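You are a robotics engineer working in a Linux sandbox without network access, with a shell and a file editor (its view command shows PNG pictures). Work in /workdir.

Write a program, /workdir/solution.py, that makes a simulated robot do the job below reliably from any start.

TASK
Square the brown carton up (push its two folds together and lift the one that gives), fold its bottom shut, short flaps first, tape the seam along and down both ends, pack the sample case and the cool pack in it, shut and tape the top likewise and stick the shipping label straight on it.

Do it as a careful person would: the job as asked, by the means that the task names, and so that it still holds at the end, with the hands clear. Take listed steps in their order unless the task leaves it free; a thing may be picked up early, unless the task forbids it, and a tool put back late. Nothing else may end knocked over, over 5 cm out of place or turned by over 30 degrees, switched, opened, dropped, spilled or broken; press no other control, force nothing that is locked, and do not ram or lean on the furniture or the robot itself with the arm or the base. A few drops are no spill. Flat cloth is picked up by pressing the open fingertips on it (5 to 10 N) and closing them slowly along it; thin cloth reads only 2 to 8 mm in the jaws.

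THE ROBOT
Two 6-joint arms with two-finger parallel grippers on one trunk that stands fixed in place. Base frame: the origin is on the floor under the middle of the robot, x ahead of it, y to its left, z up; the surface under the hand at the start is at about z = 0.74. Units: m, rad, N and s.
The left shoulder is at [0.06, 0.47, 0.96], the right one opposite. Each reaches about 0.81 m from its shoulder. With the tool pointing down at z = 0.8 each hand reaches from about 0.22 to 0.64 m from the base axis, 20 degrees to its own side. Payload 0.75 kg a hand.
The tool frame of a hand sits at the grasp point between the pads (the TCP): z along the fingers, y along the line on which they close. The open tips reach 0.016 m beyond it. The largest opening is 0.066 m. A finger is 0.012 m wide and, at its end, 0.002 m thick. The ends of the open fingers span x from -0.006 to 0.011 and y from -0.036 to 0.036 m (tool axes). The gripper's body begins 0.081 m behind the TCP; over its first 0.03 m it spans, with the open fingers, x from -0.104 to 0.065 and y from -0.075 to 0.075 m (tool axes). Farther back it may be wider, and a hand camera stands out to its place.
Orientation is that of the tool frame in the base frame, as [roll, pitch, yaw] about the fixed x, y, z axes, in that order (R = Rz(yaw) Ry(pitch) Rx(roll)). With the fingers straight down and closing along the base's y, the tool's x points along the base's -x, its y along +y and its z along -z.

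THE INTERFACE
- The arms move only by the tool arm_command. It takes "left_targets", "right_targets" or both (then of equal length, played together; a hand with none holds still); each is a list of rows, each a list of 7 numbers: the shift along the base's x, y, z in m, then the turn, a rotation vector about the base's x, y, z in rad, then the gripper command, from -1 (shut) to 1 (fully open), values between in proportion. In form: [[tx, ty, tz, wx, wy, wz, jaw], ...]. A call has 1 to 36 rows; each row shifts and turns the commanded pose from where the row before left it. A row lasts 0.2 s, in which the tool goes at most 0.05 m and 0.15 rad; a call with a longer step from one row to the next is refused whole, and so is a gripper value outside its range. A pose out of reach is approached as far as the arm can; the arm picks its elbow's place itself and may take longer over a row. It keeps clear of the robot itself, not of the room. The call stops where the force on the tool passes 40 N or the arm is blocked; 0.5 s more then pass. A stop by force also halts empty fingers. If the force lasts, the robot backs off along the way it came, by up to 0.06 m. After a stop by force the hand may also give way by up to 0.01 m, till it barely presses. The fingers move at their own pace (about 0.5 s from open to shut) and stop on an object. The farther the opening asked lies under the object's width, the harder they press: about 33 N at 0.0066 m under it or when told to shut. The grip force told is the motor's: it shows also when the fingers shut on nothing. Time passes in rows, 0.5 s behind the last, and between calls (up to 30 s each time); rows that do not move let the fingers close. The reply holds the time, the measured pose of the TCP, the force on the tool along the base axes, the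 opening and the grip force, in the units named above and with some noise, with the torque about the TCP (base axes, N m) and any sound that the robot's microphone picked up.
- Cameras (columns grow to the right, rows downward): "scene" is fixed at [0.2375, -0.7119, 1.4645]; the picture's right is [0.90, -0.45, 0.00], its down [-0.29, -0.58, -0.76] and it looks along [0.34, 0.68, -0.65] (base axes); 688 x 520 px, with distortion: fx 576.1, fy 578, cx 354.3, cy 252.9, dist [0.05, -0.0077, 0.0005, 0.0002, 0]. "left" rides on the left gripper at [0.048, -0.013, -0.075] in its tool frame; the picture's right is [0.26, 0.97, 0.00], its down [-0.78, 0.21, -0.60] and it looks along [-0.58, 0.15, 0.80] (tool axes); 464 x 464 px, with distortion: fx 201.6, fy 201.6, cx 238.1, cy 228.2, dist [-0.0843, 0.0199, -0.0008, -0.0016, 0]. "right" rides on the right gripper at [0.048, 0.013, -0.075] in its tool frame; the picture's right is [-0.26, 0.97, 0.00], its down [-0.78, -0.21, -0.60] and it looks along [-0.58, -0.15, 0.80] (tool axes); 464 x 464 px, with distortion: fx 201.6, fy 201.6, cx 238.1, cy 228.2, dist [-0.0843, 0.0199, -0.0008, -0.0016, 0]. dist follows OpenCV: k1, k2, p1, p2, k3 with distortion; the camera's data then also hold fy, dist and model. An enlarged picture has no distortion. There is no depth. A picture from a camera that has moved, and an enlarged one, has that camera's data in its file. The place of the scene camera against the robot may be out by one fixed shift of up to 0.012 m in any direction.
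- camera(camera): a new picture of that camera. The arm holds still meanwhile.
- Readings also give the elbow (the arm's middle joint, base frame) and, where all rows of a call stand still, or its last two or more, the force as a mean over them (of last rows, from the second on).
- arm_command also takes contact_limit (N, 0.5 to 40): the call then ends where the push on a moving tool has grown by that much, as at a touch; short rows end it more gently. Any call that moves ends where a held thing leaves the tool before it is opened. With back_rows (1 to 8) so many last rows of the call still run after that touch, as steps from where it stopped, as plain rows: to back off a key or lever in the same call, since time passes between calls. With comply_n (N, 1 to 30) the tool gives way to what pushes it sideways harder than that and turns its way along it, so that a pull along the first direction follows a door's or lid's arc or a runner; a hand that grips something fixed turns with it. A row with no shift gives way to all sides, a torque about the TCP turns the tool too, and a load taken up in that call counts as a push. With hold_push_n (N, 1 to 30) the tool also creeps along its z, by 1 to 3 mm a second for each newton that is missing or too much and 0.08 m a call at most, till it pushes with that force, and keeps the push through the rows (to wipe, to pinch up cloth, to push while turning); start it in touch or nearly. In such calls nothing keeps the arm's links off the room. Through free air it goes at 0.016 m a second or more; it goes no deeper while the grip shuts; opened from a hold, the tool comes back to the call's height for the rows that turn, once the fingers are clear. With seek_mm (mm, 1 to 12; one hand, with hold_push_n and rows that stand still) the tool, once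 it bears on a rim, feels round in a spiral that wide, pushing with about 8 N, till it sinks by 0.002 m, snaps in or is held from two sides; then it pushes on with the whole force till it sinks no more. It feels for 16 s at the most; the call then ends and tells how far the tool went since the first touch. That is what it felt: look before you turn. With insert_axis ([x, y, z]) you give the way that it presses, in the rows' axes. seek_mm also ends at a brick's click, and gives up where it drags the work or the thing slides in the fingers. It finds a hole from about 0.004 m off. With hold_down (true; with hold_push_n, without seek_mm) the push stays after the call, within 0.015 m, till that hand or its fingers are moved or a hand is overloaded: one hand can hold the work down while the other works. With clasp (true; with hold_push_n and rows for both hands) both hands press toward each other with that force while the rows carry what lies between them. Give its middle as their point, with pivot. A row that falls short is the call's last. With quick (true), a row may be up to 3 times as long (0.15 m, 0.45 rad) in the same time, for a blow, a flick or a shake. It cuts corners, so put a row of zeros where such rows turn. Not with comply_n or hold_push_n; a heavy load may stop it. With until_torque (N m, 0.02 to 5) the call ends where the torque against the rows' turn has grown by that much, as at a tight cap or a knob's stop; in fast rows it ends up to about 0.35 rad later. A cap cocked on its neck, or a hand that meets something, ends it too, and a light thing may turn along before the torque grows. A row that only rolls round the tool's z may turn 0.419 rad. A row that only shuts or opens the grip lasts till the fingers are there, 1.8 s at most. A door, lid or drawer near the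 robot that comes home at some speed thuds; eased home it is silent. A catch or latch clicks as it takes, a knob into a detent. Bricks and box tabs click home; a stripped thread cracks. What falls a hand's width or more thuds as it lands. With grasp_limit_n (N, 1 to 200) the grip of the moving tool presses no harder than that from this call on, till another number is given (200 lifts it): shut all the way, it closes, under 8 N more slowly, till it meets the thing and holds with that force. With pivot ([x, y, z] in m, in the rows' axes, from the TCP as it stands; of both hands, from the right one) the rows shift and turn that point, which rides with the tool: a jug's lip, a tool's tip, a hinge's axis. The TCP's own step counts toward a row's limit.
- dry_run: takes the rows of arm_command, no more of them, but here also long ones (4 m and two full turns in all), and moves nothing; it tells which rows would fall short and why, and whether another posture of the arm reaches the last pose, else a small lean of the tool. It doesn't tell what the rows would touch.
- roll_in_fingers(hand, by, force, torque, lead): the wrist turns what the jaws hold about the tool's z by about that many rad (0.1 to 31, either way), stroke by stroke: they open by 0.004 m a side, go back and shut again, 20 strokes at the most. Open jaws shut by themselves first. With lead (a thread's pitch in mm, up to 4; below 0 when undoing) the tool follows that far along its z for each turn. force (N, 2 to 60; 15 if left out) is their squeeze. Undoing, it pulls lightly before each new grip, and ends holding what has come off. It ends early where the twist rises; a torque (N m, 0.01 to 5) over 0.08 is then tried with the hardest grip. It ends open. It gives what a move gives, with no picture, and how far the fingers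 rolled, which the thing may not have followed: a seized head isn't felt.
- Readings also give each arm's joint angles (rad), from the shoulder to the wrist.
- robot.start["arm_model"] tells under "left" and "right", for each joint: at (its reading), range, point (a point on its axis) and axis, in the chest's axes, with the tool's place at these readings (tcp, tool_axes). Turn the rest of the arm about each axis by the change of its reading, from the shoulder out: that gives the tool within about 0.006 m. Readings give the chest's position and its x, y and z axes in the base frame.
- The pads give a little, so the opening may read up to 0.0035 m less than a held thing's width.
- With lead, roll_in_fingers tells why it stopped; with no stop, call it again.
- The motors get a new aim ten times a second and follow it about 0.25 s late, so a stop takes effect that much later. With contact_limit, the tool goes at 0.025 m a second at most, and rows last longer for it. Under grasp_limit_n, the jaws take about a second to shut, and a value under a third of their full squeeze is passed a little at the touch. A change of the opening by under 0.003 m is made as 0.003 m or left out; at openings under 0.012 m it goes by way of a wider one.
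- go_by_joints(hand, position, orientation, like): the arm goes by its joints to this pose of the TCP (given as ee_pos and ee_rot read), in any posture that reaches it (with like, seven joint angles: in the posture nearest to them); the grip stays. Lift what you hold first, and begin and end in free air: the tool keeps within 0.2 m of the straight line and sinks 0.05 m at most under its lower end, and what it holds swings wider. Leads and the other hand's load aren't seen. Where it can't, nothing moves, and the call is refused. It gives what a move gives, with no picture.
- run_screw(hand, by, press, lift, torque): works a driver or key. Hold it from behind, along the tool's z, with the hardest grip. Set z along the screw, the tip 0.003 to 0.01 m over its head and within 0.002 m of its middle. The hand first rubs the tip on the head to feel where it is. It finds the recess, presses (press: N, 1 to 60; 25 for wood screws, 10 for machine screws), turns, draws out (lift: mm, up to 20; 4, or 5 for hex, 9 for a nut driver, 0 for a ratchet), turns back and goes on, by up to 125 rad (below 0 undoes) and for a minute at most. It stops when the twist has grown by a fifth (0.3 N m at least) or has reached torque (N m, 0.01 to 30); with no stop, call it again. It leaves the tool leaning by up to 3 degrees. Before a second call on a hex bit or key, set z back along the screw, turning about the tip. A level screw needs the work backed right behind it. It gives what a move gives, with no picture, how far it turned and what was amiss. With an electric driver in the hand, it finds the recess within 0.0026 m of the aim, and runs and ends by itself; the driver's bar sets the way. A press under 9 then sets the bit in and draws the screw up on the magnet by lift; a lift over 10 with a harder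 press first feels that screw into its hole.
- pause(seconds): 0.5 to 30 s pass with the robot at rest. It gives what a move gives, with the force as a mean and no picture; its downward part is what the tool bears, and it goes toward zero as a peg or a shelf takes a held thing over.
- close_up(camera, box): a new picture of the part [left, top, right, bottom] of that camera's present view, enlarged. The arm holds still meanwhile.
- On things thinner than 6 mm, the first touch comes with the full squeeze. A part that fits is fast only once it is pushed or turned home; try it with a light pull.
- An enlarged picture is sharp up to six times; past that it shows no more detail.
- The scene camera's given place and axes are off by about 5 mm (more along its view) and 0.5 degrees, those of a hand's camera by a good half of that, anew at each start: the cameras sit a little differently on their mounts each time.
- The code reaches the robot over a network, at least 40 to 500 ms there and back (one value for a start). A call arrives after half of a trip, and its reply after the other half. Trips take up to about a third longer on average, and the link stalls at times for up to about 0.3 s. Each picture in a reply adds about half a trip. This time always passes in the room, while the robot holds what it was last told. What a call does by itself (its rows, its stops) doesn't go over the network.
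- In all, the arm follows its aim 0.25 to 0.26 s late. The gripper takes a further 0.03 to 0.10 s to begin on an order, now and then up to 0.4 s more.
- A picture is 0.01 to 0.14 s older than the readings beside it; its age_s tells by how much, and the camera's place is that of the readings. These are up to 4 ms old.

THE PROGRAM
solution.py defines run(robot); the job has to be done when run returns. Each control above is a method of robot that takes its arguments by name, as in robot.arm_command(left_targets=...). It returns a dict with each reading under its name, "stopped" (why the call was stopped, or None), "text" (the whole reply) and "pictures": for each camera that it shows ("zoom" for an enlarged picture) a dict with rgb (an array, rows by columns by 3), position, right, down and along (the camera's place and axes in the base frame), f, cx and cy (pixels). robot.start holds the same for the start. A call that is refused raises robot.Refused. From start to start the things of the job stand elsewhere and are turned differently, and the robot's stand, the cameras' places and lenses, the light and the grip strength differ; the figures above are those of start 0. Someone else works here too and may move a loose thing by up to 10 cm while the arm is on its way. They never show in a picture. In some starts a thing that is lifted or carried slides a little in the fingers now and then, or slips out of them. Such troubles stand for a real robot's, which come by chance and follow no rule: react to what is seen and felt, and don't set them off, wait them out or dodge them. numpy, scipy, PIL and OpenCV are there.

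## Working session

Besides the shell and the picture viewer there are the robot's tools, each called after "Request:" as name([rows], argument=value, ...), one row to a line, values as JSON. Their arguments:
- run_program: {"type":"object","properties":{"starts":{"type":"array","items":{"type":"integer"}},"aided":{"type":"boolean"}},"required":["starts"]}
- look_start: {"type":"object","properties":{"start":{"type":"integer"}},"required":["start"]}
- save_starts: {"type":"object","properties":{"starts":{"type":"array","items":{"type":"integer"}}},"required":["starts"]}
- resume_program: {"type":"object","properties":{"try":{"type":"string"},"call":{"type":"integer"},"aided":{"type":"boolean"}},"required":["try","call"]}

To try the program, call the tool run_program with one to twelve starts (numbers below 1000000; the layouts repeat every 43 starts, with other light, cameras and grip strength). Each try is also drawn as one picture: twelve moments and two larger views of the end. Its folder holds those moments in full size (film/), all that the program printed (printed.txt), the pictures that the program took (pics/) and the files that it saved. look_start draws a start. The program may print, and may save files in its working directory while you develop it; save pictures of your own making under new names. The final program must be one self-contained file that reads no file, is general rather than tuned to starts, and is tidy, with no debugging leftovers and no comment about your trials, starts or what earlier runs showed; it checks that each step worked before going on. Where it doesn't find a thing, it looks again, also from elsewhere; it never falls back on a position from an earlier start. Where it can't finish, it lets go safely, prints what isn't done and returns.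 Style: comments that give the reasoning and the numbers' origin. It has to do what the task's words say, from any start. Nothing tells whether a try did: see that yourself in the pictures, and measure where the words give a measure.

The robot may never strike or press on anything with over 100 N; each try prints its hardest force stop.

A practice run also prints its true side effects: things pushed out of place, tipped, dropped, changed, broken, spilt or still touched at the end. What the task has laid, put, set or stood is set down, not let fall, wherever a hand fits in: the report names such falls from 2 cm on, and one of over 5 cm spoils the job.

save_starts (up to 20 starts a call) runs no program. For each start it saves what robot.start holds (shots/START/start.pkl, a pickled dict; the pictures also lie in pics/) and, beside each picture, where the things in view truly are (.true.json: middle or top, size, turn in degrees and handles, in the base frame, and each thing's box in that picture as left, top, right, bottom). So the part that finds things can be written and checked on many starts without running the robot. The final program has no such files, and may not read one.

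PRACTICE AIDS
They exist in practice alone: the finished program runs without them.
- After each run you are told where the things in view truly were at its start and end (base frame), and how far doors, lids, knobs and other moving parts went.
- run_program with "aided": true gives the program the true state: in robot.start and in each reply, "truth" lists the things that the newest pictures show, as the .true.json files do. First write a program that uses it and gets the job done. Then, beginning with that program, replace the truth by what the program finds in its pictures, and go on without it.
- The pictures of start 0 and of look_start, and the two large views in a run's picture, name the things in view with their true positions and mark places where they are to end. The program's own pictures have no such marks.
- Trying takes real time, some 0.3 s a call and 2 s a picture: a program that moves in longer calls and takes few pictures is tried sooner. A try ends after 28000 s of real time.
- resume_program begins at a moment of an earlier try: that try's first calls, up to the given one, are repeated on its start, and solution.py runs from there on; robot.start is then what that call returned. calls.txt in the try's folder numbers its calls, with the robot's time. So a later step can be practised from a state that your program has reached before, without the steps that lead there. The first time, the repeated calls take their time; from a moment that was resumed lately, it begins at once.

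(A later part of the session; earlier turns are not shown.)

View /workdir/pics/s.png

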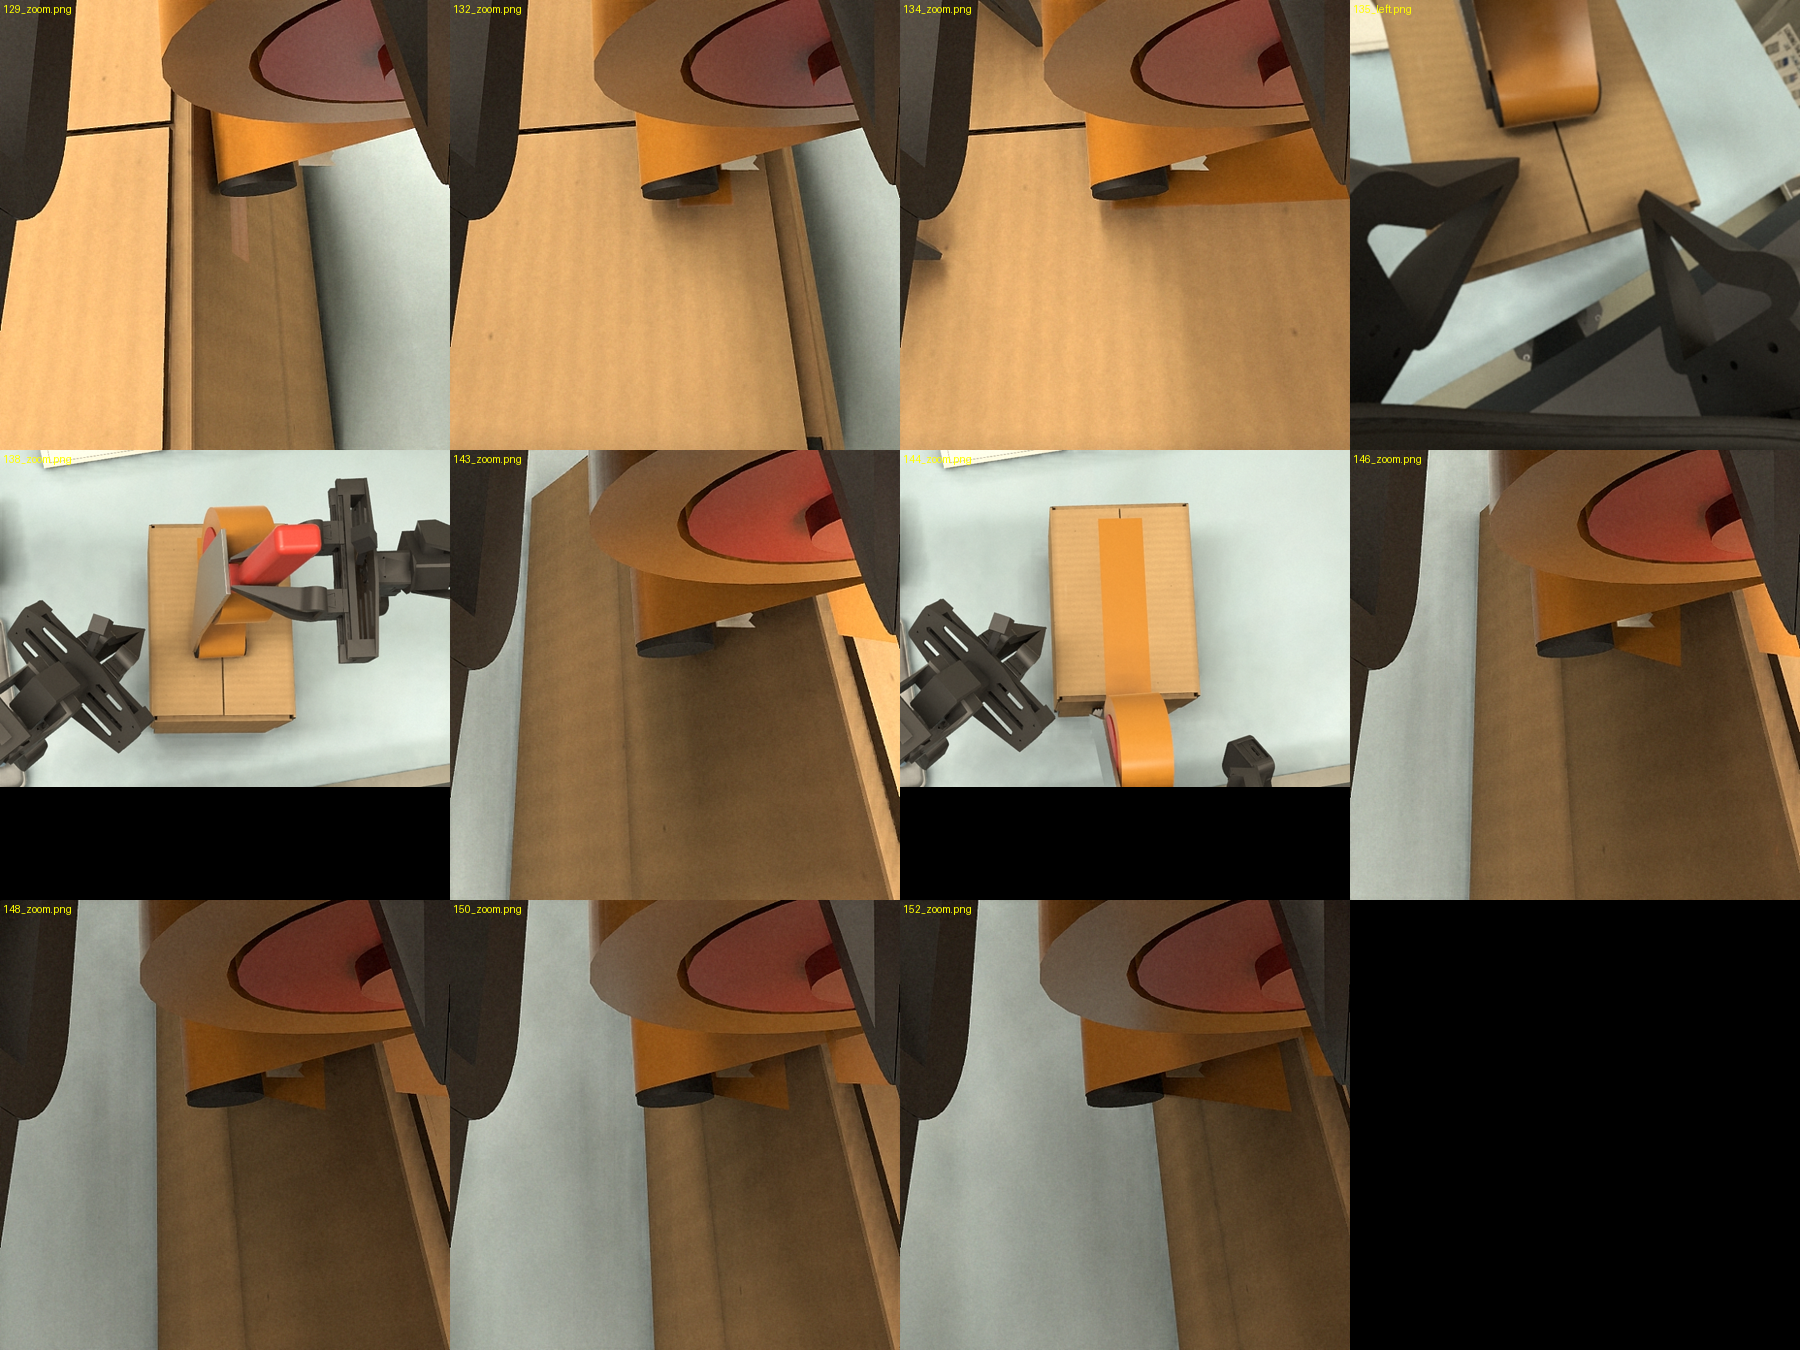

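```bash
cd /workdir; ls; ls dev src
```

```text
__pycache__
dev
last.sh
mk.sh
pics
res.sh
runs
sheet.py
shots
solution.py
src
start0
dev:
base.py
bot.py
debug.py
e1.py
e10.py
e11.py
e12.py
e13.py
e14.py
e15.py
e16.py
e17.py
e18.py
e19.py
e2.py
e20.py
e21.py
e3.py
e4.py
e5.py
e6.py
e7.py
e8.py
e9.py
fit1.py
fit2.py
fit3.py
fit4.py
off.py
reach.py
s0.py
s1.py
t1.py
t2.py
t3.py
t4.py
t5.py
vis.py

src:
10_math.py
20_motion.py
```

```bash
cd /workdir; cat src/10_math.py src/20_motion.py
```

```text
import re

import cv2
import numpy as np
from scipy.optimize import least_squares
from scipy.spatial.transform import Rotation

rad, deg = np.radians, np.degrees
HANDS = ('left', 'right')
TABLE = 0.74


class Trouble(Exception):
    """A step cannot be done or did not work."""


# ---------------------------------------------------------------- geometry

def V(*a):
    return np.array(a, float)


X, Y, Z = np.eye(3)
ZERO = V(0, 0, 0)


def norm(v):
    return float(np.linalg.norm(v))


def unit(v):
    return np.asarray(v, float) / np.linalg.norm(v)


def rot(v):
    return cv2.Rodrigues(np.asarray(v, float))[0]


def rotvec(R):
    return Rotation.from_matrix(R).as_rotvec()


def rx(a):
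    return rot(a * X)


def ry(a):
    return rot(a * Y)


def rz(a):
    return rot(a * Z)


def wrap(a, period=2 * np.pi):
    return (a + period / 2) % period - period / 2


def frame(z, x=None, y=None):
    """Axes with the given z, and x (or y) as near to the given one as possible."""
    z = unit(z)
    if x is None:
        x = np.cross(y, z)
    x = unit(x - z * (x @ z))
    return np.column_stack([x, np.cross(z, x), z])


class Pose:
    """A place and its axes. As a hand's target it also holds the jaw command (None: as before)
    and the force with which the hand is to push."""

    def __init__(self, p, R, jaw=None, push=ZERO):
        self.p, self.R, self.jaw, self.push = np.asarray(p, float), R, jaw, push

    def __matmul__(self, o):
        if isinstance(o, Pose):
            return Pose(self.p + self.R @ o.p, self.R @ o.R, o.jaw, self.R @ o.push)
        return self.p + np.asarray(o, float) @ self.R.T

    def inv(self):
        return Pose(-self.R.T @ self.p, self.R.T)

    def but(self, shift=ZERO, jaw=None, push=None):
        return Pose(self.p + shift, self.R, self.jaw if jaw is None else jaw, self.push if push is None else push)

    def toward(self, o, f):
        return Pose(self.p + f * (o.p - self.p), rot(f * rotvec(o.R @ self.R.T)) @ self.R, o.jaw,
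                    self.push + f * (o.push - self.push))

    @property
    def yaw(self):
        return float(np.arctan2(self.R[1, 0], self.R[0, 0]))


def placed(x, y, z, yaw):
    return Pose(V(x, y, z), rz(yaw))


def jaw_for(width):
    return 2 * width / 0.066 - 1


# ---------------------------------------------------------------- the arms

# Link lengths as robot.start['arm_model'] gives them; with all joints at zero the arm points straight up.
UPPER, ELBOW_OFFSET, FOREARM, HAND = 0.3, 0.0595, 0.3, 0.1998
Q_LOW = V(-3.05, -1.81, 0.04, -3.05, -1.83, -3.05)
Q_HIGH = V(3.05, 1.22, 3.10, 3.05, 2.19, 3.05)
# How far each joint trails its aim, measured as command less reading: by friction (rad), by the arm's own
# weight (rad per m of lever) and under a load (rad per N m). The shoulder's friction grows with what it bears.
FRICTION = V(0.002, 0.001, 0.0085, 0.0045, 0.0045, 0.0035)
LOAD_FRICTION = V(0, 0.72, 0, 0, 0, 0)
SAG = V(0, 0.036, 0.029, 0.08, 0.06, 0)
GIVE = V(0.015, 0.0042, 0.0042, 0.025, 0.008, 0.08)
TIP = 0.016
# Outermost points of the gripper's body in tool axes: finger rail, both camera mounts, wrist.
BODY = V(*[(x, s * y, z) for s in (-1, 1) for x, y, z in (
    (0.02, 0.075, -0.081), (-0.02, 0.075, -0.081), (0, 0.075, -0.111), (-0.104, 0.025, -0.081),
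    (-0.104, 0.025, -0.13), (0.065, 0.025, -0.065), (0.065, 0.025, -0.11), (0.03, 0.035, -0.2), (-0.03, 0.035, -0.2))])


class Arm:
    """Kinematics of one arm, and what it was last told."""

    def __init__(self, name):
        self.name = name
        self.side = 1 if name == 'left' else -1
        self.shoulder = V(0.06, 0.47 * self.side, 0.96)
        self.sign = V(-self.side, 1, 1, -self.side, 1, -self.side)
        self.goal = self.command = self.q = None
        self.drag = np.zeros(6)        # the way each joint last turned, -1 to 1
        self.load = (0.0, ZERO)        # weight held, and where in tool axes
        self.point = TIP * Z           # what the hand pushes with, in tool axes

    def chain(self, q):
        """The tool's pose, with a point and the axis of each joint."""
        a = q * self.sign
        R0 = rz(a[0])
        R2 = R0 @ ry(a[1] + a[2])
        R3 = R2 @ rz(a[3])
        R = R3 @ ry(a[4]) @ rz(a[5])
        elbow = self.shoulder + R0 @ ry(a[1]) @ V(ELBOW_OFFSET, 0, UPPER)
        wrist = elbow + FOREARM * R2[:, 2]
        points = V(self.shoulder, self.shoulder, elbow, wrist, wrist, wrist)
        axes = V(Z, R0[:, 1], R0[:, 1], R2[:, 2], R3[:, 1], R[:, 2]) * self.sign[:, None]
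        return Pose(wrist + HAND * R[:, 2], R), points, axes

    def stretch(self, pose):
        return norm(pose.p - HAND * pose.R[:, 2] - self.shoulder)

    def solve(self, pose, near=None):
        """Joint angles for a pose: those nearest to near, else with the wrist bent forward."""
        d = pose.p - HAND * pose.R[:, 2] - self.shoulder
        upper, offset = np.hypot(UPPER, ELBOW_OFFSET), np.arctan2(ELBOW_OFFSET, UPPER)
        bend = np.arccos(np.clip((d @ d - upper ** 2 - FOREARM ** 2) / (2 * upper * FOREARM), -1, 1))
        lean = np.arctan2(np.hypot(d[0], d[1]), d[2]) - np.arctan2(FOREARM * np.sin(bend), upper + FOREARM * np.cos(bend))
        waist = np.arctan2(d[1], d[0])
        M = (rz(waist) @ ry(lean + bend)).T @ pose.R
        q = self.sign * V(waist, lean - offset, bend + offset, np.arctan2(M[1, 2], M[0, 2]),
                          np.arccos(np.clip(M[2, 2], -1, 1)), np.arctan2(M[2, 1], -M[2, 0]))
        if near is None:
            return q
        both = [near + wrap(c - near) for c in (q, q * V(1, 1, 1, 1, -1, 1) + V(0, 0, 0, np.pi, 0, np.pi))]
        return min(both, key=lambda c: norm(c - near))

    def follow(self, poses, q=None):
        """Joint angles along a path, and the least margin (rad) to a joint's end, to the stretched elbow
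        and to the straight wrist, where the forearm would have to spin."""
        qs = []
        for pose in poses:
            q = self.solve(pose, q)
            qs.append(q)
        qs = np.array(qs)
        margin = min((qs - Q_LOW).min(), (Q_HIGH - qs).min(), qs[:, 2].min() - 0.45, np.abs(qs[:, 4]).min() - 0.15)
        return qs, margin

    def aim(self, q, drag, push):
        """The pose to command so that the soft joints come to rest at q while the tips push as asked."""
        pose, points, axes = self.chain(q)

        def torque(at, force):
            return (np.cross(at - points, force) * axes).sum(1)

        weight, where = self.load
        bend = (SAG * torque(points[4] + 0.08 * pose.R[:, 2], Z)
                + GIVE * (torque(pose @ self.point, push) + torque(pose @ where, weight * Z)))
        return self.chain(q + bend + (FRICTION + LOAD_FRICTION * np.abs(bend)) * drag)[0]


class Rig:
    """Moves the hands through absolute poses, given as the robot reads them."""

    def __init__(self, robot):
        self.robot, self.reply, self.halted = robot, robot.start, False
        self.arm = {h: Arm(h) for h in HANDS}
        for h, arm in self.arm.items():
            arm.q = self.joints(h)
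            arm.command = arm.goal = self.read(h).but(jaw=1.0)

    def call(self, name, **args):
        reply = getattr(self.robot, name)(**args)
        if 'left_ee_pos' in reply:
            self.reply = reply
        return reply

    def read(self, h):
        return Pose(self.reply[h + '_ee_pos'], Rotation.from_euler('xyz', self.reply[h + '_ee_rot']).as_matrix())

    def joints(self, h):
        return np.delete(self.reply[h + '_joint angles'], 2)

    def force(self, h):
        return V(*self.reply[h + '_contact_force'])

    def width(self, h):
        return self.reply[h + '_grip_width']

    def heard(self, sound):
        return bool(re.search('heard:.*' + sound, self.reply['text']))

    def goal(self, h):
        return self.arm[h].goal

    def move(self, ways, step=0.03, turn=0.11, **options):
        """Each hand goes through its list of poses, the hands in step with each other. Tells if it ran through."""
        ways = {h: [w] if isinstance(w, Pose) else list(w) for h, w in ways.items()}
        paths = {h: [self.goal(h)] for h in ways}
        for i in range(max(map(len, ways.values()))):
            legs = {}
            for h, way in ways.items():
                a, b = paths[h][-1], way[min(i, len(way) - 1)]
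                legs[h] = a, b if b.jaw is not None else b.but(jaw=a.jaw)
            rows = max(max(norm(b.p - a.p) / step, norm(rotvec(b.R @ a.R.T)) / turn, norm(b.push - a.push) / 3)
                       for a, b in legs.values())
            rows = max(1, int(np.ceil(rows - 1e-6)))
            for h, (a, b) in legs.items():
                paths[h] += [a.toward(b, k / rows) for k in range(1, rows + 1)]
        plans = {h: self.plan(self.arm[h], path[1:]) for h, path in paths.items()}
        count = len(next(iter(paths.values()))) - 1
        for first in range(1, count + 1, 36):
            reply = self.call('arm_command', **options,
                              **{h + '_targets': [s[0] for s in plan[first:first + 36]] for h, plan in plans.items()})
            why = reply['stopped'] or ' '.join(l for l in reply['text'].split('\n') if 'out of reach' in l)
            row = re.search(r'row (\d+)', why)
            last = min(count, first + (int(row[1]) - 1 if row else 35))
            self.halted = why
            for h, plan in plans.items():
                arm = self.arm[h]
                _, arm.command, arm.goal, arm.q, arm.drag = plan[last]
                if why:
                    self.trim(h)
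            if why:
                return False
        return True

    @staticmethod
    def plan(arm, path):
        q, drag, command = arm.q, arm.drag, arm.command
        plan = [(None, command, arm.goal, q, drag)]
        for pose in path:
            before, q = q, arm.solve(pose, q)
            drag = np.clip(drag + (q - before) / 0.004, -1, 1)
            aim = arm.aim(q, drag, pose.push)
            shift, turn = aim.p - command.p, rotvec(aim.R @ command.R.T)
            shift *= min(1, 0.0499 / (norm(shift) + 1e-9))
            turn *= min(1, 0.1499 / (norm(turn) + 1e-9))
            command = Pose(command.p + shift, rot(turn) @ command.R)
            plan.append(([*map(float, shift), *map(float, turn), float(pose.jaw)], command, pose, q, drag))
        return plan

    def trim(self, *hands):
        """Take the hand as being just where it was meant to be. Rows are relative, so the moves that follow
        make up for whatever it was off by."""
        for h in hands:
            arm = self.arm[h]
            arm.goal = self.read(h).but(jaw=arm.goal.jaw, push=ZERO)
            arm.q = arm.solve(arm.goal, self.joints(h))
            arm.command = arm.aim(arm.q, arm.drag, ZERO)

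    def settle(self, targets, within=0.0015, **options):
        """Move through free air, and correct what the readings show to be left over."""
        self.move(targets, **options)
        ends = {h: w if isinstance(w, Pose) else w[-1] for h, w in targets.items()}
        for _ in range(2):
            off = {h: end for h, end in ends.items() if norm(self.read(h).p - end.p) > within}
            if not off or self.halted:
                break
            self.trim(*off)
            self.move(off)

    def swing(self, targets):
        """Go by evenly turning joints to poses in free air, given with the joint angles to end in."""
        qs = {h: (self.arm[h].q, q) for h, (_, q) in targets.items()}
        for h, (a, b) in list(qs.items()):
            if a[4] * b[4] < 0:
                self.flip(h, *targets[h])
                del qs[h]
        if qs:
            n = int(max(np.abs(b - a).max() for a, b in qs.values()) / 0.1) + 1
            self.move({h: [self.arm[h].chain(a + (b - a) * k / n)[0].but(jaw=targets[h][0].jaw) for k in range(1, n + 1)]
                       for h, (a, b) in qs.items()}, step=0.045, turn=0.14)

    def flip(self, h, pose, q):
        """Rows cannot take the wrist through its straight position; the robot's own joint move can."""
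        self.call('go_by_joints', hand=h, position=pose.p.tolist(), like=np.insert(q, 2, 0).tolist(),
                  orientation=Rotation.from_matrix(pose.R).as_euler('xyz').tolist())
        arm = self.arm[h]
        arm.command, arm.goal, arm.drag = pose, pose.but(jaw=arm.goal.jaw), np.zeros(6)
        arm.q = arm.solve(pose, self.joints(h))

    def pause(self, seconds):
        self.call('pause', seconds=seconds)
```

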